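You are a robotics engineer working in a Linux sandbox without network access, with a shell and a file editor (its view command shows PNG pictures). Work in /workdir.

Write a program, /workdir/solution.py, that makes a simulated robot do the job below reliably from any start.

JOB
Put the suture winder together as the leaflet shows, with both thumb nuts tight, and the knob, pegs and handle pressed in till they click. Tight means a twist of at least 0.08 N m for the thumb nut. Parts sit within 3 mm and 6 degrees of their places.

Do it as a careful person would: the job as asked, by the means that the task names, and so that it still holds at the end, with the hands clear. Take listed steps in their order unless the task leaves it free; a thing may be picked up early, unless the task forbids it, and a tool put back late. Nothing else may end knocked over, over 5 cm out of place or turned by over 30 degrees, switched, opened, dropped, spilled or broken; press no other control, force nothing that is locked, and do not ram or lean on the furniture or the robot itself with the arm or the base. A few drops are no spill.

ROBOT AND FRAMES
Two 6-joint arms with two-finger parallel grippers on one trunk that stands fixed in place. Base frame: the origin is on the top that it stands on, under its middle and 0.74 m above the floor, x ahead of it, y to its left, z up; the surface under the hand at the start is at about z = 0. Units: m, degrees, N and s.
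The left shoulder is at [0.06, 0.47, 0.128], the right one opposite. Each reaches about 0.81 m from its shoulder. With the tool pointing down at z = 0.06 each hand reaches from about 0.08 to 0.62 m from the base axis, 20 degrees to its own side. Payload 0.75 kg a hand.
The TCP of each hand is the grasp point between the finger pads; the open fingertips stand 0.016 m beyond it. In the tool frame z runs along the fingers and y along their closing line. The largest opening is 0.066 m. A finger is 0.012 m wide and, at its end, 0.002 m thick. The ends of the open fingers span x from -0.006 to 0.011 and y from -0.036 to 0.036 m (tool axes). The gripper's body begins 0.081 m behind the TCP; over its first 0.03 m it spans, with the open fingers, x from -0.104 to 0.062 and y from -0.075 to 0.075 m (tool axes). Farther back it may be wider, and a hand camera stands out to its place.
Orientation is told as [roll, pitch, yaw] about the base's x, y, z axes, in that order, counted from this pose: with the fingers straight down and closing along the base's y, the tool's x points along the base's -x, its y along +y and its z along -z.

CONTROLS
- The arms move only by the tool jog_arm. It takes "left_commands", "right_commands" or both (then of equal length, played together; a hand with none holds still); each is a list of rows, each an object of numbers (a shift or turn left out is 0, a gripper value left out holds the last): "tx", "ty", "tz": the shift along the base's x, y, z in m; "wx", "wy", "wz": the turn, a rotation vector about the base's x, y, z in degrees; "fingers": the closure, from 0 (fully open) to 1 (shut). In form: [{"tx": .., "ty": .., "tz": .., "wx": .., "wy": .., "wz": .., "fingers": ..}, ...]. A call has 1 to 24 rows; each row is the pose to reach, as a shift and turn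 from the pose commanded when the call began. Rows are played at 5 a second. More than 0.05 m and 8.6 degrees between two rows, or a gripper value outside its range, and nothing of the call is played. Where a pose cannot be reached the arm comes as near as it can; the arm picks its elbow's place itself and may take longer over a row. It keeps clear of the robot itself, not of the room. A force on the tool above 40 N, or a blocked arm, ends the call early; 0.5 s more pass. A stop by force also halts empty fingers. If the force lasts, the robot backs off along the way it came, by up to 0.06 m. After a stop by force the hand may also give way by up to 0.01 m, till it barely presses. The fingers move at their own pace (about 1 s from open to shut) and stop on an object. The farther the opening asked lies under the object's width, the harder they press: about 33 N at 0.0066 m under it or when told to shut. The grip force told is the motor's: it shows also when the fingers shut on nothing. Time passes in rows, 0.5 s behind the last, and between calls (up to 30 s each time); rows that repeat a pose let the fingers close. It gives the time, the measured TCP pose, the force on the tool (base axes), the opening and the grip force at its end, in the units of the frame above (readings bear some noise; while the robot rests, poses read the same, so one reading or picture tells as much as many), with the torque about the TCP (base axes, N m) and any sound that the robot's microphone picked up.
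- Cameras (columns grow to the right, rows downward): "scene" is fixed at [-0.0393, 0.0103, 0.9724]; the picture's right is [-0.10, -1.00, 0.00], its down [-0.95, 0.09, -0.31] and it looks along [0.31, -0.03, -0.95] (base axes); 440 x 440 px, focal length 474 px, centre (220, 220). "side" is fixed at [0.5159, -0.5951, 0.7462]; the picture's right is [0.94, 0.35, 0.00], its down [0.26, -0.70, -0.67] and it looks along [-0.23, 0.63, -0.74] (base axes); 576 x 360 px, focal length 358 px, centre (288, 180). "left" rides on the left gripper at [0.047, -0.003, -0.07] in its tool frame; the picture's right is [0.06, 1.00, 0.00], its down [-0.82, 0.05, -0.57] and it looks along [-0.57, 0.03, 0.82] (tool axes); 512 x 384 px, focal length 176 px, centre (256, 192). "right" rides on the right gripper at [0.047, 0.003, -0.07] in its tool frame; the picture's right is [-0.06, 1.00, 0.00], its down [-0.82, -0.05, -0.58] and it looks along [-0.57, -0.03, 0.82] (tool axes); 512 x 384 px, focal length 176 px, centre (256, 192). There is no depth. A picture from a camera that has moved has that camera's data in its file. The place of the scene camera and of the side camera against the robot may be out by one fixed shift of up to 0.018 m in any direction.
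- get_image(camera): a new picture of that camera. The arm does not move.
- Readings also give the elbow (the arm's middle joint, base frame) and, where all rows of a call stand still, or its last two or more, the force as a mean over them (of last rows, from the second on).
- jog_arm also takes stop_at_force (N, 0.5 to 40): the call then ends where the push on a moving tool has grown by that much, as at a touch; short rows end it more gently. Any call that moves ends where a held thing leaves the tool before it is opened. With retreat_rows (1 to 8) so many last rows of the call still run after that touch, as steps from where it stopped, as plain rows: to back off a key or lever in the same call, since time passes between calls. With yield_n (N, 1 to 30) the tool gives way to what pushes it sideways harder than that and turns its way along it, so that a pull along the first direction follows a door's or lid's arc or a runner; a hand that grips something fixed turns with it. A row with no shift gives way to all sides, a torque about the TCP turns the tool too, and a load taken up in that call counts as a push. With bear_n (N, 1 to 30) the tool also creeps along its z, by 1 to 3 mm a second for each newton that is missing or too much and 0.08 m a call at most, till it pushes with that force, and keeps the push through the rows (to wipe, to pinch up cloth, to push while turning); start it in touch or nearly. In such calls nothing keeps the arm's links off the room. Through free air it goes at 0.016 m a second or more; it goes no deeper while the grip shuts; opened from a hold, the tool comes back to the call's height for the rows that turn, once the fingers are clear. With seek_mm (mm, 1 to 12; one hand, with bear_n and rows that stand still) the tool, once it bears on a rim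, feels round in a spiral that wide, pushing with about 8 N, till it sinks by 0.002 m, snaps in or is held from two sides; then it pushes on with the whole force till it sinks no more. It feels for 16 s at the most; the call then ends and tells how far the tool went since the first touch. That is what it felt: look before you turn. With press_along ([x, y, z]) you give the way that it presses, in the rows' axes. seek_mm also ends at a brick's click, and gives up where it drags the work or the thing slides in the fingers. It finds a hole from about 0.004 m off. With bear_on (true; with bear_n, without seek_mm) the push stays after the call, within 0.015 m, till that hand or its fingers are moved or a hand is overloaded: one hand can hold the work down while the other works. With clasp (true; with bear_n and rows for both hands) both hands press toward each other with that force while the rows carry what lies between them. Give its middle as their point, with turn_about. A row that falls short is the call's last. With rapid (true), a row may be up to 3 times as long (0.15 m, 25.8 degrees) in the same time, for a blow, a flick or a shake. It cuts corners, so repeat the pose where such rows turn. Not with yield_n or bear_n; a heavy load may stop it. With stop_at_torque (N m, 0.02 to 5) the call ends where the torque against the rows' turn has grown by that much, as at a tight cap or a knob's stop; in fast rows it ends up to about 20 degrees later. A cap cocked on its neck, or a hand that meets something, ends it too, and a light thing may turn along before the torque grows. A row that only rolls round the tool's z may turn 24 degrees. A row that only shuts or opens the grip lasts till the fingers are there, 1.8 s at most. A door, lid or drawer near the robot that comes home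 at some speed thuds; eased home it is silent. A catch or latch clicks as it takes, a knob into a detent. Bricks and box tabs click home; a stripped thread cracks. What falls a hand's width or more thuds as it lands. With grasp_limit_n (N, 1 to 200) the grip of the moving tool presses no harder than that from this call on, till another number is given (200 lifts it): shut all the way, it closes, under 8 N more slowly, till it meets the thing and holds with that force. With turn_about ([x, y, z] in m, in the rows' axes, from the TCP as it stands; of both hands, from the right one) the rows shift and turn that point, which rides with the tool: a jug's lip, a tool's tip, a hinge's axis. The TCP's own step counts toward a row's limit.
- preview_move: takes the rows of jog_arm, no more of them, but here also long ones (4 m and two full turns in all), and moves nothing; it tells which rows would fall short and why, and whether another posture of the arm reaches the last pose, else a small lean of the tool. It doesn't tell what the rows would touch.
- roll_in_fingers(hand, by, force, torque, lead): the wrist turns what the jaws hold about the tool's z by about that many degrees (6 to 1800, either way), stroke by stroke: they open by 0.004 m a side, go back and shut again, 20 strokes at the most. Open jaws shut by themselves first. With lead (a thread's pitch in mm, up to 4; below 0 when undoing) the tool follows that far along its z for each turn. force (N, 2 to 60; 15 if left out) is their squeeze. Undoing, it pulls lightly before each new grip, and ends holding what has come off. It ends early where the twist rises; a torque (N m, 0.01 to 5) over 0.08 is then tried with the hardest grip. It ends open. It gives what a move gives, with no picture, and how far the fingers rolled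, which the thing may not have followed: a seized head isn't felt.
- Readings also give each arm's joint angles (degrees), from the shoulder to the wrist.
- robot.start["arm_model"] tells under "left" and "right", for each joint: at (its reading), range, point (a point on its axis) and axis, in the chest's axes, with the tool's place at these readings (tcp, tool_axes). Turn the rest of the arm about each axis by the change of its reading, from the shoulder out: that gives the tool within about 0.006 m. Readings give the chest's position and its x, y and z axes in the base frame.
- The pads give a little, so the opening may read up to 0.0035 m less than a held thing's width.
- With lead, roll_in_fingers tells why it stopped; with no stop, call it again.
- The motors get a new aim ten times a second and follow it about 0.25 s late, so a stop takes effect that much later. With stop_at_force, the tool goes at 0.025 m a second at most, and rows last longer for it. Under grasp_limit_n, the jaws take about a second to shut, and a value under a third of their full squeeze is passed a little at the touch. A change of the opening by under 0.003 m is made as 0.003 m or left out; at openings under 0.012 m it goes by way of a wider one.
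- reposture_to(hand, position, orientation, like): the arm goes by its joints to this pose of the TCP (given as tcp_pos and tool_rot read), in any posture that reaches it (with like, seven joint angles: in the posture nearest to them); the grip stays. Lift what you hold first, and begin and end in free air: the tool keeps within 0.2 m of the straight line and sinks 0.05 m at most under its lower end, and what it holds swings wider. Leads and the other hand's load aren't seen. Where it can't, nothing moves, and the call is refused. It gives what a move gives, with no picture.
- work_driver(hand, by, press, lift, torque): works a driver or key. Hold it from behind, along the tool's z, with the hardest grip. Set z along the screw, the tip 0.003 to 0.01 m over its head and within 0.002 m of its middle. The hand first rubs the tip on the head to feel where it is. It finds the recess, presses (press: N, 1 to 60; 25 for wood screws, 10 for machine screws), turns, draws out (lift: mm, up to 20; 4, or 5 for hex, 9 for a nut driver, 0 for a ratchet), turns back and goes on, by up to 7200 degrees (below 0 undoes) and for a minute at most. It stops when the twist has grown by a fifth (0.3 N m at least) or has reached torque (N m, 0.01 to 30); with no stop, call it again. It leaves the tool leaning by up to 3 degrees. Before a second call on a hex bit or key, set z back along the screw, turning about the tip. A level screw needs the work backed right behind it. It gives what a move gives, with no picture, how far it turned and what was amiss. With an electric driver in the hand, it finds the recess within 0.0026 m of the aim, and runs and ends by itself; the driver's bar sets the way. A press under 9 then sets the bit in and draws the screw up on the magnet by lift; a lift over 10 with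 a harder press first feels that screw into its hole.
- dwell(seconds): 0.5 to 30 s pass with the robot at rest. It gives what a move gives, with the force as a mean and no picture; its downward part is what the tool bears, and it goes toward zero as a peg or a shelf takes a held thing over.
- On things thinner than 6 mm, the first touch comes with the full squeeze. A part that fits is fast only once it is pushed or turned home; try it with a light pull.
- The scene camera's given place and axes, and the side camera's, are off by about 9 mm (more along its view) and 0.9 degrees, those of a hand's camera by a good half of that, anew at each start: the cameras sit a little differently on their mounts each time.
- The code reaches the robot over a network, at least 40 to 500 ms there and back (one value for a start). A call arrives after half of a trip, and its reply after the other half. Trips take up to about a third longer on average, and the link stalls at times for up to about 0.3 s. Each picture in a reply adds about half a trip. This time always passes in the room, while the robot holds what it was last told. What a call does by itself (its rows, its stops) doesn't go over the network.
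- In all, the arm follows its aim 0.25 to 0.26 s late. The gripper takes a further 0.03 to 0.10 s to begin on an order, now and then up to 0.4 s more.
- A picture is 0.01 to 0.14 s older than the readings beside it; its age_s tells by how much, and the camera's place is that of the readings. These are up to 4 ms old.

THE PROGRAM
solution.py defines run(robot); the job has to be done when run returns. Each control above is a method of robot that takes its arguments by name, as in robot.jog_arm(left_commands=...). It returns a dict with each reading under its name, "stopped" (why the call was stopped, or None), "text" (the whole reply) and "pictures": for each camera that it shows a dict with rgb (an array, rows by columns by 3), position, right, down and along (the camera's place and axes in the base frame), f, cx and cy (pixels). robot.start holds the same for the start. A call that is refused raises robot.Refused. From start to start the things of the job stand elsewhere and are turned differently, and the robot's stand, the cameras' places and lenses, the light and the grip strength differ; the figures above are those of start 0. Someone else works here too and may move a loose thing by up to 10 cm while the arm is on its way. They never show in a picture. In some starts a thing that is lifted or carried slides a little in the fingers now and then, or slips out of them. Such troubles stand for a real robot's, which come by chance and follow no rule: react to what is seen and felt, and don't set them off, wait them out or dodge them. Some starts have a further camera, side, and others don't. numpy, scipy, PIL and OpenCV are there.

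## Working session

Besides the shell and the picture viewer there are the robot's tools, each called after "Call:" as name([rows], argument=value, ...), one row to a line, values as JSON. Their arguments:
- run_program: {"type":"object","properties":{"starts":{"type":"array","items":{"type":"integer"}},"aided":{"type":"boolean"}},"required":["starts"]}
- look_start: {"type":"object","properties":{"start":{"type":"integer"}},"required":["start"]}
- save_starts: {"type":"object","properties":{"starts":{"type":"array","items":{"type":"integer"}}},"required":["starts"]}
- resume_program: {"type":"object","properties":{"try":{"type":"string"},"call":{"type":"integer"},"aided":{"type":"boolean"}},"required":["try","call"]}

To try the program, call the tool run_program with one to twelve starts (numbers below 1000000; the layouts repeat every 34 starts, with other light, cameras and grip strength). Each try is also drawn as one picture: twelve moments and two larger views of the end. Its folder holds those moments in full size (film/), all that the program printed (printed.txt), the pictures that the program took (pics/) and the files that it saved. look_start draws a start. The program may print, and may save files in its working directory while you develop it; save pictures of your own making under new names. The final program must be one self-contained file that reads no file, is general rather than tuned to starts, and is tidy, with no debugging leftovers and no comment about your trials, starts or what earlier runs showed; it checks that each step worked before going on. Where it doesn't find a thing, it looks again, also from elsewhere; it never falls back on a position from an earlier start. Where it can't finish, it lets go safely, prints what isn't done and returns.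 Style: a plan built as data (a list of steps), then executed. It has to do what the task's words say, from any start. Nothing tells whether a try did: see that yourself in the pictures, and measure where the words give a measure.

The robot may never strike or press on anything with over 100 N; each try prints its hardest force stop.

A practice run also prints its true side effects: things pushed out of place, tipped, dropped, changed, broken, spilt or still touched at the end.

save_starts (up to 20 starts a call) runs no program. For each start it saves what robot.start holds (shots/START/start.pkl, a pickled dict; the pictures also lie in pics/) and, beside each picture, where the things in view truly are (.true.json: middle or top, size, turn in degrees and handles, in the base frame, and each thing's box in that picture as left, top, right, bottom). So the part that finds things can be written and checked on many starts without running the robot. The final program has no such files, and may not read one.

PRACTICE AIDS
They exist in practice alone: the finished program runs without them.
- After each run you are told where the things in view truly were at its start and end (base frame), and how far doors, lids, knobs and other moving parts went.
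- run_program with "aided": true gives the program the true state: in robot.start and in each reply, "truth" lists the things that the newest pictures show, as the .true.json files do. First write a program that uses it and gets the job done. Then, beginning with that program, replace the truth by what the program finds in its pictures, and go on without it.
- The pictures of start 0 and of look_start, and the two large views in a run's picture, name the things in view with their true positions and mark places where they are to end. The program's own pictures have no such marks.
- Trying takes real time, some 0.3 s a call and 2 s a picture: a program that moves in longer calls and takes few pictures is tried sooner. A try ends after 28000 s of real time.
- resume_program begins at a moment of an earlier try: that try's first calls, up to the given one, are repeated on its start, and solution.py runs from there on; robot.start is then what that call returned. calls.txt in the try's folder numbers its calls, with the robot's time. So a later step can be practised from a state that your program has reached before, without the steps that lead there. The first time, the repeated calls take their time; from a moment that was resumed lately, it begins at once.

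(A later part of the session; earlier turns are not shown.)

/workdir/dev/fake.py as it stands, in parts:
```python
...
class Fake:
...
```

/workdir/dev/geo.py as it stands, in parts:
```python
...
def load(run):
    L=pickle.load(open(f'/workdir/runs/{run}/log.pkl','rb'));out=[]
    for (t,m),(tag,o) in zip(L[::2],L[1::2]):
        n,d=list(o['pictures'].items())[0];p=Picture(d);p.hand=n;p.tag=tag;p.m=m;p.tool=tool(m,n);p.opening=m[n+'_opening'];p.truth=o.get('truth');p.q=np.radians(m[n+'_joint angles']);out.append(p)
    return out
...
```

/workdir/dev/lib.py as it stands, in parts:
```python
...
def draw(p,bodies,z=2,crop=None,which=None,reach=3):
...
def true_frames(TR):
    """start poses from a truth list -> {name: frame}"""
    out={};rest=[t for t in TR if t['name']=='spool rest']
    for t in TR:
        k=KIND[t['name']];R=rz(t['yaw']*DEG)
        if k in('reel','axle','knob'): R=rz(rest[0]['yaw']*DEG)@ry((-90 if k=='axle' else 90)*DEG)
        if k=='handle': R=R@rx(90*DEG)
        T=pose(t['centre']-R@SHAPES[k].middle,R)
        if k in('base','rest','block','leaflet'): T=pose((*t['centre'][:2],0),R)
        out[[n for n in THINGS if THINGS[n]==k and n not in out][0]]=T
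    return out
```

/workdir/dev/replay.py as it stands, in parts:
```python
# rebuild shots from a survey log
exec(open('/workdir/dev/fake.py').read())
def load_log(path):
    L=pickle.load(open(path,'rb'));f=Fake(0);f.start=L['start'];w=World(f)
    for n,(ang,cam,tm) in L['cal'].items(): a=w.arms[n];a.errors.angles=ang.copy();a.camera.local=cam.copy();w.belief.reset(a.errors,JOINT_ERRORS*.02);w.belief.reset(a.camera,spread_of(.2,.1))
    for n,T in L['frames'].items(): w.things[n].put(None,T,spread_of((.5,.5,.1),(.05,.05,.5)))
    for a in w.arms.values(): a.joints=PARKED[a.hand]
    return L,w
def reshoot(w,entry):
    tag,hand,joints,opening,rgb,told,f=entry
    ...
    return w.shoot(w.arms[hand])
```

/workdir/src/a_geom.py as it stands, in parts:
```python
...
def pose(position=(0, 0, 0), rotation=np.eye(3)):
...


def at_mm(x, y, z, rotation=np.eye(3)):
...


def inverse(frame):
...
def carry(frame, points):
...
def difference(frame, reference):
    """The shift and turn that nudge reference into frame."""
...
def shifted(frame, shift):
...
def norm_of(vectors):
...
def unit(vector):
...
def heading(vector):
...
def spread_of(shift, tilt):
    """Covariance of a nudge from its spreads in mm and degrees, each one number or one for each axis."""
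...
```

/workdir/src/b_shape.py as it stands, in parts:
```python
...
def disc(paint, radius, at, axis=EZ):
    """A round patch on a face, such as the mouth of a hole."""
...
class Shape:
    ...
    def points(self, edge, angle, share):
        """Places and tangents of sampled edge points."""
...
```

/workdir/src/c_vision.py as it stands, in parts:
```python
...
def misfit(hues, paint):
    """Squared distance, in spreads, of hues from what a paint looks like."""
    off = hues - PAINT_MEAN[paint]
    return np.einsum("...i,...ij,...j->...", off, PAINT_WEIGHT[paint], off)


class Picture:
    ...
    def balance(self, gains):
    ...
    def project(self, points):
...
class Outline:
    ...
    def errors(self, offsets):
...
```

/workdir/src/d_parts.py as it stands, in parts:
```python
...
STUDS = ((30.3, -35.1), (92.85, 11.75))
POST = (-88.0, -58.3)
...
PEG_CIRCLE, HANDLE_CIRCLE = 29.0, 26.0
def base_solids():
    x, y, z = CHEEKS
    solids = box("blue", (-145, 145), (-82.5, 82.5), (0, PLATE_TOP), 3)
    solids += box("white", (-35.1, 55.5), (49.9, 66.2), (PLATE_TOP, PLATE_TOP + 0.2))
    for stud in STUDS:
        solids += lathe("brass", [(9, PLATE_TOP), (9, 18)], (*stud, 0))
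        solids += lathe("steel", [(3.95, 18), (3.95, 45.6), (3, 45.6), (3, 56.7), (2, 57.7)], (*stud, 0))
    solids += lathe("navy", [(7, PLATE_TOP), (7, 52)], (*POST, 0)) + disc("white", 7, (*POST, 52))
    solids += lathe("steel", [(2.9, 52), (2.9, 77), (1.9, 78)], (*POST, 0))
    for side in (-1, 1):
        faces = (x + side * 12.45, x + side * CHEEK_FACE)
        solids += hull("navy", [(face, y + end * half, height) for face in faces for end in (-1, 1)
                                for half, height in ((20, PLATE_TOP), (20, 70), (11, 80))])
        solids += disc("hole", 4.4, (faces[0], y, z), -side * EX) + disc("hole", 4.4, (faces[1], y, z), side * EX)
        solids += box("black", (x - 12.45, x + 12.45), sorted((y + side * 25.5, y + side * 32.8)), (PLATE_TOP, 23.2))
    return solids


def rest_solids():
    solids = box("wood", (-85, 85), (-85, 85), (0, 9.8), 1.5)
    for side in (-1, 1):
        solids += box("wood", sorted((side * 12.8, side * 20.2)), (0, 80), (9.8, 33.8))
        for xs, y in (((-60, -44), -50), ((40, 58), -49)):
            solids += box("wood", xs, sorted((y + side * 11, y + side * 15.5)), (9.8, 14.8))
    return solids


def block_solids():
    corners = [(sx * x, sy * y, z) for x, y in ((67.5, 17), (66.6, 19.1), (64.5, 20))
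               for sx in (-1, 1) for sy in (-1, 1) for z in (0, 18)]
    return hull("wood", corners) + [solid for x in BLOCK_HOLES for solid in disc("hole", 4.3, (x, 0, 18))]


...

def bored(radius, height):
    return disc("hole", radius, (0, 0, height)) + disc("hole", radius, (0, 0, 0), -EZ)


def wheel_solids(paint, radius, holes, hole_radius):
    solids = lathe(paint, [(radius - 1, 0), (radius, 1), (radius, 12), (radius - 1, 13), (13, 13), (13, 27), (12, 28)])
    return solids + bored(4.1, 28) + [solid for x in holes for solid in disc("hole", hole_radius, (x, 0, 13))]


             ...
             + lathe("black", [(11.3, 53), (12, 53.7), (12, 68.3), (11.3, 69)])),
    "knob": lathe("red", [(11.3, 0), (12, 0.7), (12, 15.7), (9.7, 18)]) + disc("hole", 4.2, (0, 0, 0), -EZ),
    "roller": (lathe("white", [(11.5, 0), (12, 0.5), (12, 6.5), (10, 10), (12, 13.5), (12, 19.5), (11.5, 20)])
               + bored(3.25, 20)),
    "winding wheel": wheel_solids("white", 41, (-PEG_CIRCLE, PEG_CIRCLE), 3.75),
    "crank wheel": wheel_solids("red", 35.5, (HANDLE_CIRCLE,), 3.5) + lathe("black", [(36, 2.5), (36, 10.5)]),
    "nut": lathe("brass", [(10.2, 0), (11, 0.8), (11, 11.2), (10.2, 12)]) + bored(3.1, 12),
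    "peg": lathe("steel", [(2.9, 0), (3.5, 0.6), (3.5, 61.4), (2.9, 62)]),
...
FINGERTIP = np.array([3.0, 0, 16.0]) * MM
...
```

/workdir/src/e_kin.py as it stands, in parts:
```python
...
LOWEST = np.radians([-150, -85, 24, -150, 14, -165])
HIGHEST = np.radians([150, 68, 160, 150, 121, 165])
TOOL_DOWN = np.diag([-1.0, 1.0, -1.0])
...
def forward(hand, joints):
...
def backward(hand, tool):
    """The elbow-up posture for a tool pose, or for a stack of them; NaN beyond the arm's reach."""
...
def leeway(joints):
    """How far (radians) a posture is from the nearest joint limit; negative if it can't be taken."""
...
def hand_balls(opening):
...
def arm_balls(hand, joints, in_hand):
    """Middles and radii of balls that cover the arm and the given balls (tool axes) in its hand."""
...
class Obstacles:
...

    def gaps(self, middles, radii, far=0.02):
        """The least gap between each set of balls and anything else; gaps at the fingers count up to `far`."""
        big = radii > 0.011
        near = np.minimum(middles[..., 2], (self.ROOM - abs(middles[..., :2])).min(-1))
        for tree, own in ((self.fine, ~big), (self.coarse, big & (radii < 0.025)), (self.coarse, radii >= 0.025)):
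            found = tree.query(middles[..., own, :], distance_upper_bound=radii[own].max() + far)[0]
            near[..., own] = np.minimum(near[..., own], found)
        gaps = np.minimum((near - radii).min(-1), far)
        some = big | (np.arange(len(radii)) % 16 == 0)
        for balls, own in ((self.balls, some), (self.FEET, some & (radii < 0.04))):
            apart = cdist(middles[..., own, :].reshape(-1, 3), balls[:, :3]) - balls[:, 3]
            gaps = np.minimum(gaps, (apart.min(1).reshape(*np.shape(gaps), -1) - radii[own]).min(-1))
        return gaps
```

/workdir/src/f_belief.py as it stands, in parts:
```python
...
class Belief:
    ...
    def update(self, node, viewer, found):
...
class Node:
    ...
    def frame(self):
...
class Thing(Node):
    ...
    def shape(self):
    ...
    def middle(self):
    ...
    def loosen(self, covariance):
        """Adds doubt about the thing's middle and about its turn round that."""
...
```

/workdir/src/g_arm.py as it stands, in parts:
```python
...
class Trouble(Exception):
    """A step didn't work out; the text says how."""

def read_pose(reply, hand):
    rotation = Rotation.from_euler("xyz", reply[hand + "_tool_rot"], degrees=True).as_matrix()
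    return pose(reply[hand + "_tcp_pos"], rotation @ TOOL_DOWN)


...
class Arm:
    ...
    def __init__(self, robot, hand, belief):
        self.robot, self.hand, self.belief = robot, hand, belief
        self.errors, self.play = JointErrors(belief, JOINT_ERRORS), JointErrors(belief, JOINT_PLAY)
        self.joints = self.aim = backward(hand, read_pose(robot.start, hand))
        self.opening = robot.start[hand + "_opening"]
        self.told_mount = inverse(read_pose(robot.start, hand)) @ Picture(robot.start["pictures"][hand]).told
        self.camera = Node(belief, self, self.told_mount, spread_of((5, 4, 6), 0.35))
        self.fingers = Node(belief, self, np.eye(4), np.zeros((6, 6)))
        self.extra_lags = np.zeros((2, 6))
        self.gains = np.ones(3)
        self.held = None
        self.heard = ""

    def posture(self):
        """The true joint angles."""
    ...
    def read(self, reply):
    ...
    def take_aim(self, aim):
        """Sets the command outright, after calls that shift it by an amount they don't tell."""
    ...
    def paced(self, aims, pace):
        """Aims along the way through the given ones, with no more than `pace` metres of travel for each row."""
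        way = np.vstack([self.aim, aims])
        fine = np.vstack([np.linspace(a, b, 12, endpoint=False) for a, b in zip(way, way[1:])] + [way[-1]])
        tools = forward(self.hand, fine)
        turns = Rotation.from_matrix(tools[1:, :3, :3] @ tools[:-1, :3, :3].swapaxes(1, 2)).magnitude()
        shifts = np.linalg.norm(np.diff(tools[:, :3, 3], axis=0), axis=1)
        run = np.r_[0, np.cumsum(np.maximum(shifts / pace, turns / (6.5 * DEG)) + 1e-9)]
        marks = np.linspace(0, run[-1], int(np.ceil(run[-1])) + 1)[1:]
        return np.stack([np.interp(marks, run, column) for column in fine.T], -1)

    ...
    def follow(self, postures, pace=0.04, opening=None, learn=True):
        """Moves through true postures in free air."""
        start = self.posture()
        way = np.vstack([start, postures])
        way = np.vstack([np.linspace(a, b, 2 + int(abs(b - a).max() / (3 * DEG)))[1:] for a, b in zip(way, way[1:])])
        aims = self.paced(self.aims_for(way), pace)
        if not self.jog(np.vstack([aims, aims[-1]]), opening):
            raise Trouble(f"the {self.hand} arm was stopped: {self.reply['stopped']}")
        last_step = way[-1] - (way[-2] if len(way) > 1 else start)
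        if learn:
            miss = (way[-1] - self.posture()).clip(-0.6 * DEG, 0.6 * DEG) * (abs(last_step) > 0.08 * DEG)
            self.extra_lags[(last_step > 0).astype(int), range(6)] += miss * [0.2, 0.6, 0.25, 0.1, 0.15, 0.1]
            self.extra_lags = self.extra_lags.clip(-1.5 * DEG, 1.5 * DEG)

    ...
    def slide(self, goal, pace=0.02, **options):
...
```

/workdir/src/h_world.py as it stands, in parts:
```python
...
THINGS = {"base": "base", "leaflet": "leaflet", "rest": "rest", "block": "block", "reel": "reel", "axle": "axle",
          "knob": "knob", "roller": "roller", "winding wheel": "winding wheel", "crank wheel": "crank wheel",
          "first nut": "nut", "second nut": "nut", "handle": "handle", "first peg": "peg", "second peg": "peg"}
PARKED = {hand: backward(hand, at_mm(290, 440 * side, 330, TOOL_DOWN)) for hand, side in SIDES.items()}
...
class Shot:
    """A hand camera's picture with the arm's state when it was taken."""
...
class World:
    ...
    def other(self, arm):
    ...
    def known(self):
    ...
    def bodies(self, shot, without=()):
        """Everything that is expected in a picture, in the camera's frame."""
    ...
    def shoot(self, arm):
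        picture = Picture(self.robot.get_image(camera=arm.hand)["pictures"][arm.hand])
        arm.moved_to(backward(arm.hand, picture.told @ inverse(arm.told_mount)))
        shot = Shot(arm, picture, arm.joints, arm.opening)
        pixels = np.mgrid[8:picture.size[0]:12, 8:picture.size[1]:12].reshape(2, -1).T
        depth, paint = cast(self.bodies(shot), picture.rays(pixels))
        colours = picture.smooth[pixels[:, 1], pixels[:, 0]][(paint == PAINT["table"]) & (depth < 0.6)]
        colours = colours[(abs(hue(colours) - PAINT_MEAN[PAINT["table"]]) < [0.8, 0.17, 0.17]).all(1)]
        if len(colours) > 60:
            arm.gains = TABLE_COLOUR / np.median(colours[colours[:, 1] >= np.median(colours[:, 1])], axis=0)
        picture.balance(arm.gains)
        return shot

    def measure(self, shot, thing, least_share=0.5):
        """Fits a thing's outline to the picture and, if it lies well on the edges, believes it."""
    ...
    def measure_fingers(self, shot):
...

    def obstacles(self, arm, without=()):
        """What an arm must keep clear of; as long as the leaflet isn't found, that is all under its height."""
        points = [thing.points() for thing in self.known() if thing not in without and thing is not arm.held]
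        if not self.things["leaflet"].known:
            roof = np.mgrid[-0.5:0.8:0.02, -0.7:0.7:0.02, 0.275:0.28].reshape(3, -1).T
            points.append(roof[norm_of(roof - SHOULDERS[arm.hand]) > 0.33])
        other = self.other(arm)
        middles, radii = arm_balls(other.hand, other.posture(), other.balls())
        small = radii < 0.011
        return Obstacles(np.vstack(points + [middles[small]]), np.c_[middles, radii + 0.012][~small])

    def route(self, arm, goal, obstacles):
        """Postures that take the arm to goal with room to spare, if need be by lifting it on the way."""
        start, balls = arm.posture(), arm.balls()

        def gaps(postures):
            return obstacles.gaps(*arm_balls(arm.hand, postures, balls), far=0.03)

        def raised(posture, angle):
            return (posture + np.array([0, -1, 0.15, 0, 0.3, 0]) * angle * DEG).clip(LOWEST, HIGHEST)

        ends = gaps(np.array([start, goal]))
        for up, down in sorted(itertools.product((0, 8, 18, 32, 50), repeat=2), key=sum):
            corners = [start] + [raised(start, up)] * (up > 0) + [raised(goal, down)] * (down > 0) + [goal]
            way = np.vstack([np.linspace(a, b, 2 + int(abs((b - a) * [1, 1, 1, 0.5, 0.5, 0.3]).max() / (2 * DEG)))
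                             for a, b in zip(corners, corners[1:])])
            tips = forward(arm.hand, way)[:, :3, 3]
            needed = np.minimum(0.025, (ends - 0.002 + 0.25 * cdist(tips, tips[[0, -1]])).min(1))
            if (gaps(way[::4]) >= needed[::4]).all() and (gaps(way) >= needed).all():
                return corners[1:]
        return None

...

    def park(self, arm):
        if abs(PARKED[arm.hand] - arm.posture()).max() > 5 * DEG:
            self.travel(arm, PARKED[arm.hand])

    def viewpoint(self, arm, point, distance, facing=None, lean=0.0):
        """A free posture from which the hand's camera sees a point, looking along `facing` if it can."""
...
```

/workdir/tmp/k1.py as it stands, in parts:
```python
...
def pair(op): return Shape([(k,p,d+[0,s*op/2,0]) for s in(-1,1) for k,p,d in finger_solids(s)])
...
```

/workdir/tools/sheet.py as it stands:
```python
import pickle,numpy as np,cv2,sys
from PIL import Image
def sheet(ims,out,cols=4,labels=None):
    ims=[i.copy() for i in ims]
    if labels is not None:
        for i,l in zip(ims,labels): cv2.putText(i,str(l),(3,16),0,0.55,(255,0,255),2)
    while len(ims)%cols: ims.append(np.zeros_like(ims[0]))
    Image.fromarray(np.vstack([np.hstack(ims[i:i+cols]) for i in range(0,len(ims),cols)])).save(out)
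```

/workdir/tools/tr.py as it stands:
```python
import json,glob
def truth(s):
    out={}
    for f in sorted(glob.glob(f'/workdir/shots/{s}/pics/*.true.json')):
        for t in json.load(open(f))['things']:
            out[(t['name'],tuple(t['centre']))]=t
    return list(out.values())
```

```bash
cd /workdir; cat > src/a2_paint.py <<'E'


# ---------------------------------------------------------------- paints

# Mean and spread of (log brightness, log red/green, log blue/green), with the table's colour as the reference.
TABLE_COLOUR = np.array([140.0, 172.0, 155.0])
PAINTS = {
    "any": ((4.9, -0.05, 0.0), (0.5, 0.5, 0.5)),
    "mask": ((3.7, -0.04, -0.03), (0.4, 0.1, 0.1)),
    "finger": ((3.7, -0.06, -0.04), (0.33, 0.08, 0.08)),
    "table": ((4.9, -0.19, -0.1), (0.33, 0.05, 0.05)),
    "blue": ((4.35, -0.15, 0.3), (0.3, 0.07, 0.09)),
    "navy": ((3.95, -0.22, 0.35), (0.35, 0.09, 0.1)),
    "white": ((5.1, 0.0, -0.01), (0.3, 0.045, 0.05)),
    "red": ((4.25, 0.88, -0.12), (0.35, 0.2, 0.11)),
    "brass": ((4.25, 0.18, -0.9), (0.33, 0.12, 0.24)),
    "yellow": ((4.25, 0.0, -1.15), (0.42, 0.07, 0.28)),
    "wood": ((4.65, 0.22, -0.33), (0.33, 0.06, 0.08)),
    "black": ((3.85, -0.02, -0.04), (0.38, 0.1, 0.13)),
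    "steel": ((4.7, -0.03, -0.07), (0.42, 0.13, 0.16)),
    "print": ((4.75, -0.02, -0.05), (0.3, 0.07, 0.07)),
    "ring": ((4.3, -0.55, -0.25), (0.4, 0.2, 0.15)),
    "hole": ((3.1, -0.14, -0.08), (0.4, 0.14, 0.12)),
    "white hole": ((4.1, 0.02, -0.03), (0.4, 0.06, 0.07)),
    "red hole": ((3.1, 0.95, -0.05), (0.35, 0.22, 0.12)),
    "brass hole": ((3.4, 0.08, -0.92), (0.27, 0.13, 0.2)),
    "wood hole": ((3.6, 0.28, -0.42), (0.42, 0.09, 0.12)),
    "navy hole": ((3.3, -0.2, 0.2), (0.4, 0.12, 0.18)),
}
PAINT = {name: number for number, name in enumerate(PAINTS)}
PAINT_MEAN, PAINT_SPREAD = np.array(list(PAINTS.values())).swapaxes(0, 1)
E
python3 - <<'E'
s=open('src/c_vision.py').read()
s=s.replace('''    off = hues - PAINT_MEAN[paint]
    return np.einsum("...i,...ij,...j->...", off, PAINT_WEIGHT[paint], off)''','''    return np.square((hues - PAINT_MEAN[paint]) / PAINT_SPREAD[paint]).sum(-1)''')
open('src/c_vision.py','w').write(s)
s=open('src/d_parts.py').read()
s=s.replace('''        solids += disc("hole", 4.4, (faces[0], y, z), -side * EX) + disc("hole", 4.4, (faces[1], y, z), side * EX)''','''        solids += disc("navy hole", 4.4, (faces[0], y, z), -side * EX)
        solids += disc("navy hole", 4.4, (faces[1], y, z), side * EX)''')
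s=s.replace('disc("hole", 4.3, (x, 0, 18))','disc("wood hole", 4.3, (x, 0, 18))')
s=s.replace('''def bored(radius, height):
    return disc("hole", radius, (0, 0, height)) + disc("hole", radius, (0, 0, 0), -EZ)''','''def bored(paint, radius, height):
    return disc(paint + " hole", radius, (0, 0, height)) + disc(paint + " hole", radius, (0, 0, 0), -EZ)''')
s=s.replace('''    return solids + bored(4.1, 28) + [solid for x in holes for solid in disc("hole", hole_radius, (x, 0, 13))]''','''    for x in holes:
        solids += disc(paint + " hole", hole_radius, (x, 0, 13))
    return solids + bored(paint, 4.1, 28)''')
s=s.replace('disc("hole", 4.2, (0, 0, 0), -EZ)','disc("red hole", 4.2, (0, 0, 0), -EZ)').replace('bored(3.25, 20)','bored("white", 3.25, 20)').replace('bored(3.1, 12)','bored("brass", 3.1, 12)')
open('src/d_parts.py','w').write(s)
E
cat > tmp/v.py <<'E'
exec(open('/workdir/dev/lib.py').read());exec(open('/workdir/dev/replay.py').read())
ims=[];lab=[]
for s in sys.argv[1:]:
    L,w=load_log(f'/workdir/runs/011_start{s}/log.pkl')
    for e in L['log']:
        if e[0] in('survey','base'): continue
        sh=reshoot(w,e);t=w.things[e[0]];t.loosen(spread_of(1.5,4)+spread_of(0,(0,0,60))*('wheel' in t.name));T0=t.frame();r=w.measure(sh,t,.0)
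        c=sh.picture.project(carry(inverse(sh.eye()),t.middle())).astype(int);h=30 if t.shape.radius<.025 else 64
        B=w.bodies(sh);z=4 if h==30 else 2
        im=draw(sh.picture,B,z,(c[0]-h,c[1]-h,c[0]+h,c[1]+h),[(t.shape,inverse(sh.eye())@t.frame())])
        ims.append(cv2.resize(im,(240,240)));lab.append(f'{s} {r.share:.2f} {r.points}' if r else 'none')
sheet(ims,'/workdir/tmp/a.png',6,lab)
E
python3 tmp/v.py 2 26
```

```text
(no output)
```

View /workdir/tmp/a.png

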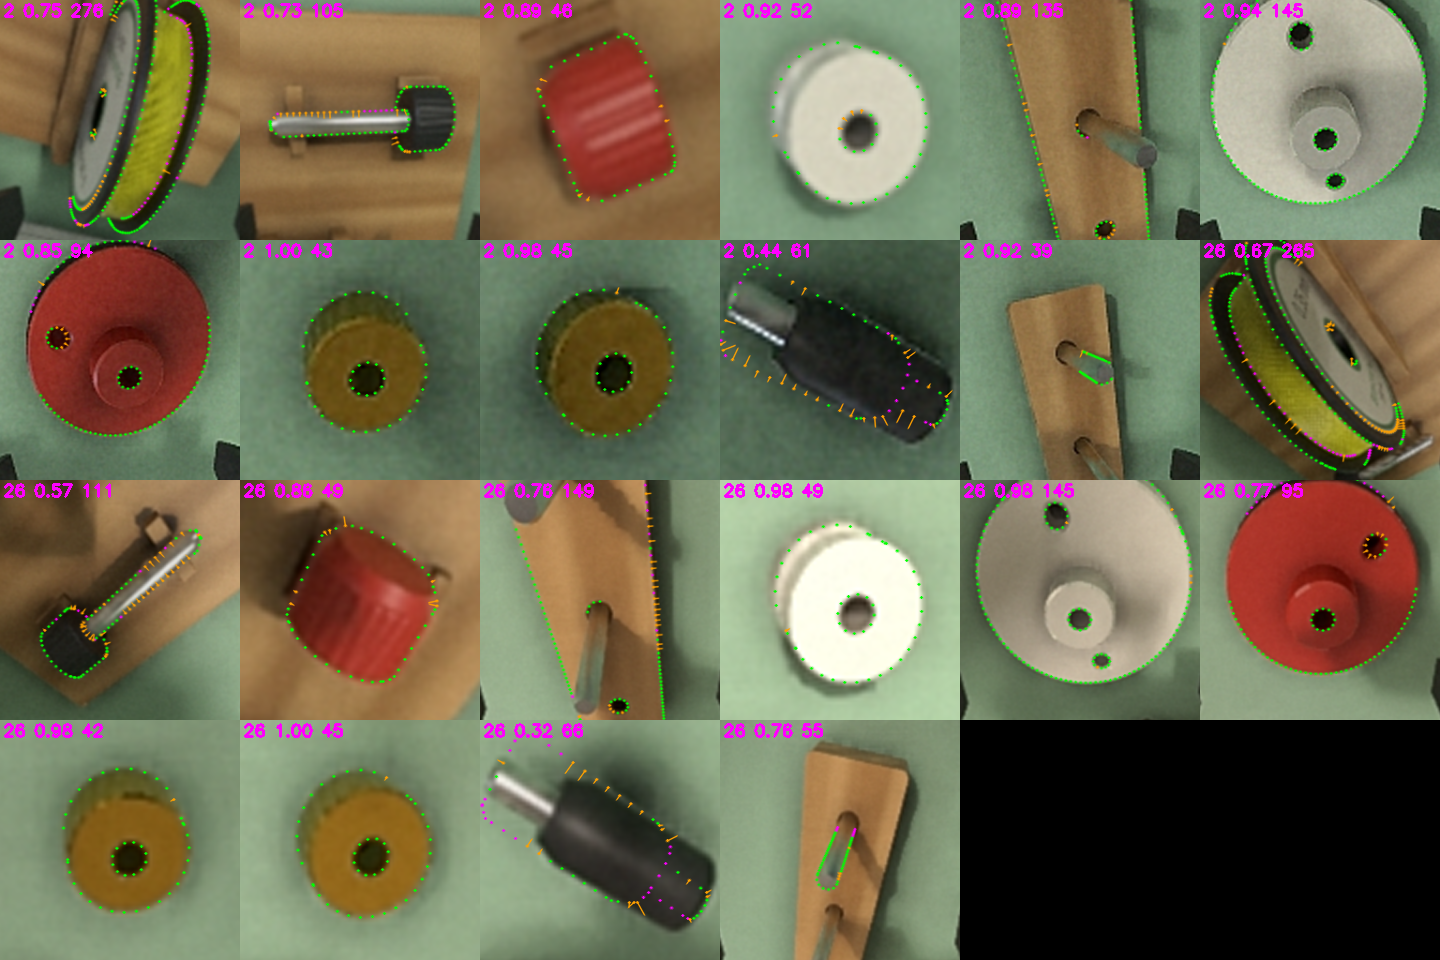

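```bash
cd /workdir; python3 - <<'E'
s=open('dev/lib.py').read()
s=s.replace("R=R@rx(90*DEG)","R=R@rx(-90*DEG)")
open('dev/lib.py','w').write(s)
s=open('src/d_parts.py').read()
s=s.replace('(HANDLE_CIRCLE,), 3.5)','(HANDLE_CIRCLE,), 3.25)')
s=s.replace('''    solids = box("wood", (-85, 85), (-85, 85), (0, 9.8), 1.5)
''','''    solids = box("wood", (-85, 85), (-85, 85), (0, 9.8), 1.5) + box("wood", (-3, 2), (-59, -41), (9.8, 20))
''')
open('src/d_parts.py','w').write(s)

s=open('src/g_arm.py').read()
s=s.replace('''        run = np.r_[0, np.cumsum(np.maximum(shifts / pace, turns / (6.5 * DEG)) + 1e-9)]''','''        swings = abs(np.diff(fine, axis=0) / [1, 1, 1, 1.3, 1.3, 1.3]).max(1)
        run = np.r_[0, np.cumsum(np.max([shifts / pace, turns / (7 * DEG), swings / (6 * DEG)], 0) + 1e-9)]''')
open('src/g_arm.py','w').write(s)

s=open('src/h_world.py').read()
a=s.index("    def route(self");b=s.index("    def park(self")
s=s[:a]+'''    def route(self, arm, goal, obstacles, opening):
        """Postures that take the arm to goal with room to spare, if need be by way of higher ones."""
        start, balls = arm.posture(), arm.balls(opening)

        def gaps(postures):
            return obstacles.gaps(*arm_balls(arm.hand, postures, balls), far=0.03)

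        ends, end_tips = gaps(np.array([start, goal])), forward(arm.hand, np.array([start, goal]))[:, :3, 3]

        def free(a, b):
            way = np.linspace(a, b, 2 + int(abs((b - a) * [1, 1, 1, 0.5, 0.5, 0.3]).max() / (1.5 * DEG)))
            apart = cdist(forward(arm.hand, way)[:, :3, 3], end_tips)
            needed = np.minimum(0.022, (np.minimum(0.6 * ends, ends - 0.001) + 0.15 * apart).min(1))
            return all((gaps(way[::stride]) >= needed[::stride]).all() for stride in (6, 1))

        def exits(posture):
            """Ways up and away from a posture."""
            tool = forward(arm.hand, posture)
            firsts = backward(arm.hand, shifted(tool, 0.05 * np.array([0 * EZ, EZ, -tool[:3, 2]])))
            firsts = [posture] + [first for first in firsts[1:] if leeway(first) > 0 and free(posture, first)]
            for angle in (0, 8, 18, 32, 50):
                for first in firsts:
                    high = (first + np.array([0, -1, 0.15, 0, 0.3, 0]) * angle * DEG).clip(LOWEST, HIGHEST)
                    if angle == 0 or free(first, high):
                        yield [posture, first, high]
                        if angle:
                            break

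        if free(start, goal):
            return [goal]
        pairs = sorted(itertools.product(exits(start), list(exits(goal))),
                       key=lambda pair: abs(np.diff(pair[0] + pair[1][::-1], axis=0)).sum())
        for out, back in pairs:
            if free(out[-1], back[-1]):
                return out[1:] + back[::-1]
        chance = np.random.default_rng(0)
        for out, back in pairs * 4:
            between = ((out[-1] + back[-1]) / 2 + chance.normal(size=6) * 0.35).clip(LOWEST, HIGHEST)
            if free(out[-1], between) and free(between, back[-1]):
                return out[1:] + [between] + back[::-1]
        return None

    def travel(self, arm, goal, opening=None):
        """Takes the arm to a posture by a free way."""
        for attempt in range(3):
            widest = max(arm.opening, opening or 0)
            way = self.route(arm, goal, self.obstacles(arm), widest)
            if way is None:
                raise Trouble(f"there is no free way for the {arm.hand} arm")
            try:
                return arm.follow(way, (0.03 if arm.held else 0.045) / (1 + attempt), opening)
            except Stopped:
                if attempt == 2:
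                    raise

'''+s[b:]
s=s.replace("def obstacles(self, arm, without=()):","def obstacles(self, arm, without=(), alone=False):")
s=s.replace('''        other = self.other(arm)
        middles, radii = arm_balls(other.hand, other.posture(), other.balls())''','''        other = self.other(arm)
        middles, radii = arm_balls(other.hand, PARKED[other.hand] if alone else other.posture(), other.balls())''')
open('src/h_world.py','w').write(s)
s=open('src/g_arm.py').read()
s=s.replace('''def read_pose(''','''class Stopped(Trouble):
    """A move ended early."""


def read_pose(''')
s=s.replace('raise Trouble(f"the {self.hand} arm was stopped','raise Stopped(f"the {self.hand} arm was stopped')
open('src/g_arm.py','w').write(s)
E
cat > src/i_grip.py <<'E'


# ---------------------------------------------------------------- choosing how to hold a part

def across(height, width, slants, bite=4.0):
    """Grips over a part's diameter at a height (mm) on its axis, with the axis slanted against the fingers."""
    return [Grip(pose(FINGERTIP - bite * MM * EZ, ry(slant * DEG) @ TOOL_DOWN) @ at_mm(0, 0, -height), width * MM)
            for slant in sorted({sign * slant for slant in slants for sign in (-1, 1)})]


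@dataclass(eq=False)
class Grip:
    hold: np.ndarray
    width: float


GRIPS = {
    "reel": [Grip(at_mm(3, 0, 16 + 27, rx(side * 90 * DEG)) @ at_mm(0, 0, -10.5), 21 * MM) for side in (-1, 1)],
    "axle": across(62, 24, (40, 50, 60, 70)),
    "knob": across(9.5, 24, (40, 50, 60, 70)),
    "roller": across(7.5, 24, (0, 15, 30, 45)),
    "winding wheel": across(21, 26, (0, 15, 30, 42)),
    "crank wheel": across(21, 26, (0, 15, 30, 42)),
    "nut": across(8, 22, (0, 15, 30)),
    "peg": across(32, 7, (0, 15, 30, 45)),
    "handle": across(29, 16, (45, 52, 60), bite=3),
}
SPINS = pose(rotation=rz(np.radians(np.arange(0, 360, 10))))


def strain(postures, tools):
    """How awkward postures are: the tool far from upright, or joints near their limits."""
    near = np.exp(-np.minimum(postures - LOWEST, HIGHEST - postures).clip(0) / (10 * DEG)) @ [1, 1, 2, 1, 1, 0.5]
    return np.arccos(-tools[..., 2, 2].clip(-1, 1)) ** 2 + near + 0.1 * abs(postures[..., 3])


@dataclass(eq=False)
class Stance:
    """An arm's way to hold a part where it lies or belongs; `away` leads from there to where it hovers."""
    arm: Arm
    grip: Grip
    tool: np.ndarray
    away: np.ndarray
    cost: float

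    def hover(self):
        return backward(self.arm.hand, shifted(self.tool, self.away))


def best_stance(arm, grip, frame, away, obstacles, slack, worst=np.inf):
    """The best of all turns round the part's axis; with no `away` given, the hand comes along its fingers."""
    tools = frame @ SPINS @ inverse(grip.hold)
    aways = np.broadcast_to(-0.045 * tools[:, :3, 2] if away is None else away, (len(tools), 3))
    postures = np.stack([backward(arm.hand, shifted(tools, share * aways)) for share in (0, 0.3, 0.65, 1)], 1)
    usable = (leeway(postures).min(1) > 2 * DEG) & (abs(np.diff(postures, axis=1)).max((1, 2)) < 0.6)
    costs = np.where(usable, (strain(postures[:, 0], tools) + strain(postures[:, -1], tools)) / 2, np.inf)
    balls, best = hand_balls(grip.width + 2 * slack), None
    for k in np.argsort(costs):
        if costs[k] >= worst:
            break
        middles, radii = arm_balls(arm.hand, postures[k], balls)
        fingers = radii < 0.011
        near = obstacles.gaps(middles[:, fingers], radii[fingers]).min()
        far = obstacles.gaps(middles[:, ~fingers], radii[~fingers]).min() if near > 0 else 0
        cost = costs[k] + 1.5 * np.exp(-near / (2 * MM)) + 3 * np.exp(-far / (5 * MM))
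        if near > 0.3 * MM and far > 3 * MM and cost < worst:
            best, worst = Stance(arm, grip, tools[k], aways[k], cost), cost
    return best
E
python3 - <<'E'
s=open('/workdir/src/e_kin.py').read()
a=s.index("    def gaps(self, middles");
s=s[:a]+'''    def gaps(self, middles, radii, far=0.02):
        """The least gap, up to `far`, between each set of balls and anything else."""
        big = radii > 0.011
        near = np.minimum(middles[..., 2], (self.ROOM - abs(middles[..., :2])).min(-1))
        for tree, own in ((self.fine, ~big), (self.coarse, big & (radii < 0.025)), (self.coarse, radii >= 0.025)):
            if own.any():
                found = tree.query(middles[..., own, :], distance_upper_bound=radii[own].max() + far)[0]
                near[..., own] = np.minimum(near[..., own], found)
        gaps = np.minimum((near - radii).min(-1), far)
        some = big | (np.arange(len(radii)) % 16 == 0)
        for balls, own in ((self.balls, some), (self.FEET, some & (radii < 0.04))):
            apart = cdist(middles[..., own, :].reshape(-1, 3), balls[:, :3]) - balls[:, 3]
            gaps = np.minimum(gaps, (apart.min(1).reshape(*np.shape(gaps), -1) - radii[own]).min(-1))
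        return gaps
'''
open('/workdir/src/e_kin.py','w').write(s)
E
cat > dev/harness.py <<'E'
# dev only: call counting, state snapshots, truth seeding
class Proxy:
    def __init__(s,r,n=0): s.r=r;s.n=n;s.start=r.start;s.Refused=r.Refused;s.log=[];s.tag=''
    def __getattr__(s,k):
        f=getattr(s.r,k)
        def g(**a):
            s.n+=1;o=f(**a);s.last=o
            s.log.append((s.n,s.tag,k,a,{x:y for x,y in o.items() if x not in('pictures',)}));return o
        return g
def get_state(w):
    nm=lambda p:None if p is None else getattr(p,'name',None) or p.hand
    return dict(n=w.robot.n,cov=w.belief.covariance.copy(),things={n:(t.known,nm(t.parent),t.local.copy(),{k:v for k,v in vars(t).items() if isinstance(v,(bool,int,float,str))}) for n,t in w.things.items()},
        arms={n:dict(err=a.errors.angles.copy(),play=a.play.angles.copy(),cam=a.camera.local.copy(),held=nm(a.held),rest={k:getattr(a,k) for k in('joints','aim','opening','told_mount','extra_lags','gains')}) for n,a in w.arms.items()})
def set_state(w,S):
    look={**w.things,**w.arms,None:None};w.belief.covariance=S['cov'].copy()
    for n,(k,p,l,x) in S['things'].items(): t=w.things[n];vars(t).update(x);t.known,t.parent,t.local=k,look[p],l.copy()
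    for n,d in S['arms'].items():
        a=w.arms[n];a.errors.angles=d['err'].copy();a.play.angles=d['play'].copy();a.camera.local=d['cam'].copy();a.held=look[d['held']]
        for k,v in d['rest'].items(): setattr(a,k,v.copy() if hasattr(v,'copy') else v)
    w.robot.n=S['n']
def snap(w,tag):
    pickle.dump(get_state(w),open(f'state_{tag}.pkl','wb'));open('snaps.txt','a').write(f'{tag}@{w.robot.n} ')
def resumed(robot,path,start):
    r=Proxy(robot);r.start=pickle.load(open(f'/workdir/shots/{start%34}/start.pkl','rb'));w=World(r);set_state(w,pickle.load(open(path,'rb')));return w
SHOTS=[]
_shoot=World.shoot
def shoot_logged(self,arm):
    sh=_shoot(self,arm)
    if isinstance(self.robot,Proxy): SHOTS.append((self.robot.tag,arm.hand,sh.picture.rgb.astype(np.uint8),sh.picture.told,sh.picture.f,get_state(self)))
    return sh
World.shoot=shoot_logged
def save_logs(w): pickle.dump(dict(shots=SHOTS,calls=w.robot.log),open('log.pkl','wb'))
def start_no(): return int(os.getcwd().split('start')[-1].split('_')[0])
def seed_truth(w,s):
    TF=true_frames(truth(s%34))
    for n,T in TF.items(): w.things[n].put(None,T,spread_of((.5,.5,.1),(.05,.05,.5)))
    if 'leaflet' not in TF: w.things['leaflet'].put(None,at_mm(-300,0,0,rz(90*DEG)),spread_of(1,1))
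    B=w.things['block'].frame()
    if 'first peg' not in TF: w.things['first peg'].put(None,B@at_mm(0,0,7),spread_of(1,1))
    if 'second peg' not in TF:
        x=carry(inverse(B),w.things['first peg'].middle())[0]
        w.things['second peg'].put(None,B@at_mm(0 if abs(x)>.02 else -45,0,7),spread_of(1,1))
def old_shot(entry):
    """(world, shot) as they were when a logged picture was taken"""
    tag,hand,rgb,told,f,S=entry;fk=Fake(0);w=World(Proxy(fk));set_state(w,S)
    data=dict(rgb=rgb,f=f,cx=256,cy=192,position=told[:3,3],right=told[:3,0],down=told[:3,1],along=told[:3,2])
    a=w.arms[hand];p=Picture(data);p.balance(a.gains);return w,Shot(a,p,a.joints,a.opening)
exec(open('/workdir/dev/fake.py').read())
E
cat > tmp/plan.py <<'E'
exec(open('/workdir/dev/lib.py').read());exec(open('/workdir/dev/harness.py').read())
SEAT={'reel':(at_mm(-98.5,25,60,ry(90*DEG)),(0,0,60)),'axle':(at_mm(-53.6,25,61,ry(-90*DEG)),(-60,0,0)),'knob':(at_mm(-68.5,25,61,ry(90*DEG)),(25,0,0)),
'roller':(at_mm(*POST,52),(0,0,35)),'winding wheel':(at_mm(*STUDS[0],18),(0,0,48)),'crank wheel':(at_mm(*STUDS[1],18),(0,0,48)),'first nut':(at_mm(*STUDS[0],46),(0,0,22)),'second nut':(at_mm(*STUDS[1],46),(0,0,22)),
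'handle':(at_mm(STUDS[1][0]+26,STUDS[1][1],19.5),(0,0,25)),'first peg':(at_mm(STUDS[0][0]+29,STUDS[0][1],19),(0,0,25)),'second peg':(at_mm(STUDS[0][0]-29,STUDS[0][1],19),(0,0,25))}
for s in range(34):
    w=World(Proxy(Fake(s)));seed_truth(w,s);B=w.things['base'].frame();out=[];t0=time.time()
    for n,(F,aw) in SEAT.items():
        t=w.things[n];best=None;can=''
        for a in w.arms.values():
            ob=w.obstacles(a,[t],alone=True);P=S=0
            for g in GRIPS[t.kind]:
                p=best_stance(a,g,t.frame(),None,ob,5*MM);q=best_stance(a,g,B@F,B[:3,:3]@np.array(aw)*MM,ob,2.5*MM)
                P|=bool(p);S|=bool(q)
                if p and q and (best is None or p.cost+q.cost<best[0]): best=(p.cost+q.cost,a.hand[0],np.arccos(-p.tool[2,2].clip(-1,1))/DEG,np.arccos(-q.tool[2,2].clip(-1,1))/DEG)
            can+='p'*P+'s'*S+'/'
        out.append('%s%.1f(%d,%d)'%(best[1],best[0],round(best[2]),round(best[3])) if best else '['+can+']')
        t.put(None,B@F,spread_of(1,1))
    print(s,round(heading(B[:3,0])/DEG),*out,'%.0fs'%(time.time()-t0),flush=True)
E
python3 tmp/plan.py
```

```text
0 -157 l0.3(0,10) l1.9(20,28) l1.7(20,22) l0.6(0,0) r0.3(0,0) r0.5(15,15) r1.1(15,15) r0.5(0,0) r3.7(30,60) r0.2(0,0) r0.4(15,15) 10s
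1 -98 l0.3(0,0) l1.6(20,20) l1.6(20,28) l0.5(0,0) r0.3(0,0) r0.2(0,0) r0.7(0,0) r0.6(0,0) r2.8(30,60) r0.2(0,0) r0.4(0,0) 8s
2 -86 l0.2(0,0) l2.1(20,20) l2.4(20,22) l1.0(15,15) r0.2(0,0) r0.2(0,0) r0.8(0,0) r0.7(0,0) r2.3(38,52) r0.2(0,0) r0.2(0,0) 9s
3 -85 l0.2(0,0) l1.6(20,20) l2.1(20,22) l1.0(15,15) r0.2(0,0) r0.2(0,0) r1.1(0,0) r0.5(0,0) r2.1(30,60) r0.2(0,0) r0.4(0,0) 8s
4 -101 l0.5(0,20) l1.6(20,20) l2.0(20,44) l0.7(0,0) r0.2(0,0) r0.2(0,0) r0.9(0,0) r0.6(0,0) [s/s/] r0.2(0,0) r0.4(15,15) 8s
5 102 [p/s/] [p/s/] l1.8(20,28) r1.7(30,30) r0.4(15,15) r0.4(15,15) r0.8(0,0) r1.4(15,15) [s/ps/] r0.4(0,0) r0.2(0,0) 9s
6 -73 l0.2(0,0) l1.6(20,22) l3.1(20,44) l0.5(0,0) r0.6(15,15) r0.4(15,15) r0.5(0,0) r0.5(0,0) [s/s/] r0.2(0,0) r0.2(0,0) 8s
7 169 l0.5(0,10) l4.5(36,53) l1.2(20,22) l1.1(15,15) r0.3(15,15) r0.2(0,0) r0.7(0,0) r0.5(0,0) r3.6(38,52) r0.3(0,0) r0.3(0,0) 11s
8 -89 l0.3(0,10) l1.6(20,20) l2.5(20,44) r1.0(15,15) r0.2(0,0) r0.2(0,0) r0.5(0,0) r0.5(0,0) [s/ps/] r0.2(0,0) r0.3(0,0) 8s
9 -11 l0.3(0,0) l1.5(20,20) l1.3(20,22) l0.6(0,0) r0.2(0,0) r0.5(15,15) r0.6(0,0) r1.0(15,15) r2.8(30,60) r0.3(0,0) r0.3(0,0) 9s
10 -77 r1.1(0,40) [s//] r1.3(20,22) r0.9(15,15) l0.7(15,15) l0.8(15,15) l0.7(0,0) l2.1(30,30) [ps/s/] l0.5(15,15) l0.2(0,0) 9s
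11 9 l0.2(0,0) l4.1(20,62) l1.2(20,20) r0.4(0,0) r0.4(15,15) r1.0(30,30) r0.7(0,0) r1.6(15,15) l2.6(38,52) r0.5(15,15) r0.3(0,0) 8s
12 90 l0.9(0,30) [p/s/] l1.4(20,20) r1.7(15,15) r3.0(42,42) r1.9(42,42) l1.6(15,15) l1.8(30,30) l2.2(30,60) l1.1(30,30) r1.7(30,30) 6s
13 -95 l0.5(0,20) l2.0(20,20) r2.2(30,30) l0.5(0,0) r0.2(0,0) r0.2(0,0) r0.9(0,0) r0.5(0,0) r2.1(30,60) r0.2(0,0) r0.3(0,0) 7s
14 7 l0.8(20,10) [p/s/] l1.3(20,22) l1.8(15,15) r0.2(0,0) r0.5(15,15) r0.5(0,0) [s/s/] r3.0(30,60) r0.2(0,0) r0.2(0,0) 8s
15 165 l1.0(0,30) [p/s/] l1.3(20,22) l0.9(15,15) r0.6(15,15) r0.4(15,15) r1.3(15,15) r0.8(0,0) r2.9(30,60) r0.7(15,15) r0.9(15,15) 8s
16 -90 l0.2(0,0) l1.8(20,22) l2.2(20,22) l0.7(0,0) r0.3(0,0) r0.7(15,15) r0.6(0,0) r0.5(0,0) [s/s/] r0.3(0,0) r0.4(0,0) 9s
17 7 l0.3(0,10) [p/s/] l1.3(20,22) r0.9(15,15) r0.2(0,0) r0.5(15,15) r0.5(0,0) r0.8(0,0) [s/s/] r0.2(0,0) r0.3(0,0) 9s
18 -90 l0.3(0,10) l1.5(20,20) l2.0(20,28) r1.6(30,30) r0.4(15,15) r0.3(0,0) r0.8(0,0) r0.6(0,0) r2.6(30,60) r0.3(0,0) r0.5(15,15) 7s
19 -104 l0.2(0,0) l1.6(20,20) l1.7(20,22) l0.6(0,0) r0.2(0,0) r0.2(0,0) r0.8(0,0) r1.2(15,15) [s/s/] r0.2(0,0) r0.3(0,0) 10s
20 -160 l0.5(0,10) l3.4(20,28) l1.4(20,22) l0.5(0,0) r0.2(0,0) r0.2(0,0) r1.2(15,15) r0.5(0,0) [s/s/] r0.2(0,0) r0.2(0,0) 10s
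21 -93 l0.3(0,0) l1.7(20,20) l1.6(20,36) l0.8(15,15) r0.4(15,15) r0.2(0,0) l0.9(0,0) r0.6(0,0) r2.1(30,60) r0.2(0,0) r0.4(15,15) 9s
22 -82 l0.2(0,0) l1.7(20,20) l2.3(20,36) l0.5(0,0) r0.2(0,0) r0.2(0,0) r0.6(0,0) r0.6(0,0) [s/ps/] r0.2(0,0) r0.3(0,0) 7s
23 86 l1.1(0,40) [p/s/] l1.4(20,22) r1.0(15,15) r1.1(30,30) r1.4(30,30) r1.9(30,30) l0.5(0,0) r3.6(38,52) r1.6(30,30) r1.1(30,30) 7s
24 -95 l0.2(0,0) l1.8(20,20) l1.8(20,22) l0.4(0,0) r0.2(0,0) r0.5(15,15) r1.0(15,15) r0.9(0,0) r2.6(30,60) r0.2(0,0) r0.4(15,15) 9s
25 91 l1.0(0,20) [p/s/] l1.4(20,22) l1.1(15,15) r0.4(15,15) r0.5(15,15) l0.6(0,0) r1.1(15,15) r4.1(38,52) r0.4(15,15) r0.3(0,0) 8s
26 86 [p/s/] [p/s/] l1.7(20,28) r0.5(0,0) r0.5(15,15) r0.9(30,30) r1.1(15,15) r1.5(15,15) l2.1(30,60) r0.9(15,15) r0.4(15,15) 6s
27 -90 l0.3(0,10) l1.4(20,20) l1.9(20,36) l0.6(0,0) r0.3(0,0) r0.2(0,0) r1.0(15,15) r0.8(0,0) r3.4(31,60) r0.2(0,0) r0.3(0,0) 7s
28 -87 l0.3(0,0) l1.6(20,20) l2.4(20,28) l0.5(0,0) r0.2(0,0) r0.5(15,15) r0.6(0,0) r0.6(0,0) r2.2(30,60) r0.2(0,0) r0.4(0,0) 7s
29 100 [p/s/] [p/s/] l1.5(20,22) l1.8(30,30) r0.3(0,0) r0.4(15,15) r0.6(0,0) r0.8(0,0) [s/ps/] r0.4(15,15) r0.3(0,0) 8s
30 -93 l0.5(0,10) l1.5(20,20) l2.5(22,53) l0.5(0,0) r0.2(0,0) r0.5(15,15) r0.8(0,0) r0.5(0,0) r4.8(31,60) r0.2(0,0) r0.4(0,0) 7s
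31 -179 l0.3(0,10) l2.3(20,28) l1.8(20,20) l0.5(0,0) r0.5(15,15) r0.3(0,0) r1.3(15,15) r0.8(0,0) [s/ps/] r0.5(15,15) r0.6(15,15) 9s
32 -94 l0.3(0,0) l1.6(20,20) l2.1(20,28) l0.5(0,0) r0.2(0,0) r0.3(0,0) r0.6(0,0) r0.5(0,0) r2.2(30,60) r0.2(0,0) r0.4(0,0) 8s
33 -75 l0.3(0,0) l1.9(20,22) [ps/s/] l0.9(15,15) r0.2(0,0) r0.2(0,0) r0.5(0,0) r0.6(0,0) [s/ps/] r0.2(0,0) r0.3(0,0) 7s
```

```bash
cd /workdir; cat >> dev/harness.py <<'E'
def begin(robot):
    w=World(Proxy(robot))
    for a in w.arms.values(): a.take_aim(np.r_[a.joints[0],PARKED[a.hand][1:5],a.joints[5]])
    for a in w.arms.values(): w.park(a)
    seed_truth(w,start_no())
    for a in w.arms.values():
        sg=SIDES[a.hand]
        for k,(f,lean) in enumerate(((-90,0),(0,30),(170,15),(60,30))):
            q=w.viewpoint(a,w.things['base'].middle(),.25,f*sg*DEG,lean*DEG)
            if q is None: continue
            w.travel(a,q);sh=w.shoot(a);w.measure_fingers(sh);w.measure(sh,w.things['base'])
        w.park(a)
    return w
def brief(o,h):
    return '%s F%s op%.1f ff%.0f | %s'%((np.array(o[h+'_tcp_pos'])*1000).round(1),np.array(o.get(h+'_mean force',o[h+'_force'])).round(1),o[h+'_opening']*1000,o[h+'_finger_force'],o['stopped'])
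E
cat > solution.py <<'E'
exec(open('/workdir/dev/lib.py').read());exec(open('/workdir/dev/harness.py').read())
def run(robot):
    w=begin(robot);snap(w,'cal');L,R=w.arms['left'],w.arms['right'];B=w.things['base'].frame();r=w.robot
    try:
        r.tag='cheek'
        for a,side in((L,-1),(R,1)):
            for dy in(0,25):
                q=w.viewpoint(a,carry(B,np.array([-88+side*18,25,62])*MM),.16,heading(-side*B[:3,0])+dy*DEG,45*DEG)
                if q is not None: w.travel(a,q);sh=w.shoot(a);w.measure(sh,w.things['base'])
            w.park(a)
        r.tag='leaf';F=w.things['leaflet'].frame()
        for x in(-100,100):
            q=w.viewpoint(R if x>0 else L,carry(F,np.array([x,-10,110])*MM),.19,0,30*DEG)
            a=R if x>0 else L
            if q is not None: w.travel(a,q);w.shoot(a);w.park(a)
        r.tag='push'
        for name,T in(('vertical',at_mm(200,-400,40,TOOL_DOWN)),):
            pass
        pts=np.vstack([t.points() for t in w.known()])
        G=np.mgrid[.2:.5:.01,-.45:-.1:.01].reshape(2,-1).T;d=cKDTree(pts[:,:2]).query(G)[0];d[norm_of(G-SHOULDERS['right'][:2])<.33]=0;P=G[d.argmax()];print('spot',P,d.max())
        u=unit(np.r_[P-SHOULDERS['right'][:2],0]);Z=rz(heading(u))
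        for name,rot in(('vertical',Z@TOOL_DOWN),('radial',Z@ry(-40*DEG)@rz(np.pi*.9)@TOOL_DOWN)):
            T=pose(np.r_[P,0]-rot@FINGERTIP+[0,0,.05],rot);w.travel(R,backward('right',T),0.);R.slide(shifted(T,[0,0,-.042]),.01)
            print(name,R.joints/DEG)
            for k in range(14):
                a=backward('right',shifted(forward('right',R.aim),[0,0,-.003]));R.jog(np.tile(a,(3,1)))
                print(' tipz %.1f cmd-read'%(carry(R.frame(),FINGERTIP)[2]*1000),difference(forward('right',R.aim),forward('right',R.joints))[:3]*1000,(R.aim-R.joints)/DEG,R.force,np.array(R.reply['right_ft_torque']))
                if abs(R.force[2])>27 or R.reply['stopped']: break
            R.slide(T,.01)
        print(R.reply['text'])
    finally: save_logs(w)
E
```

```text
(no output)
```

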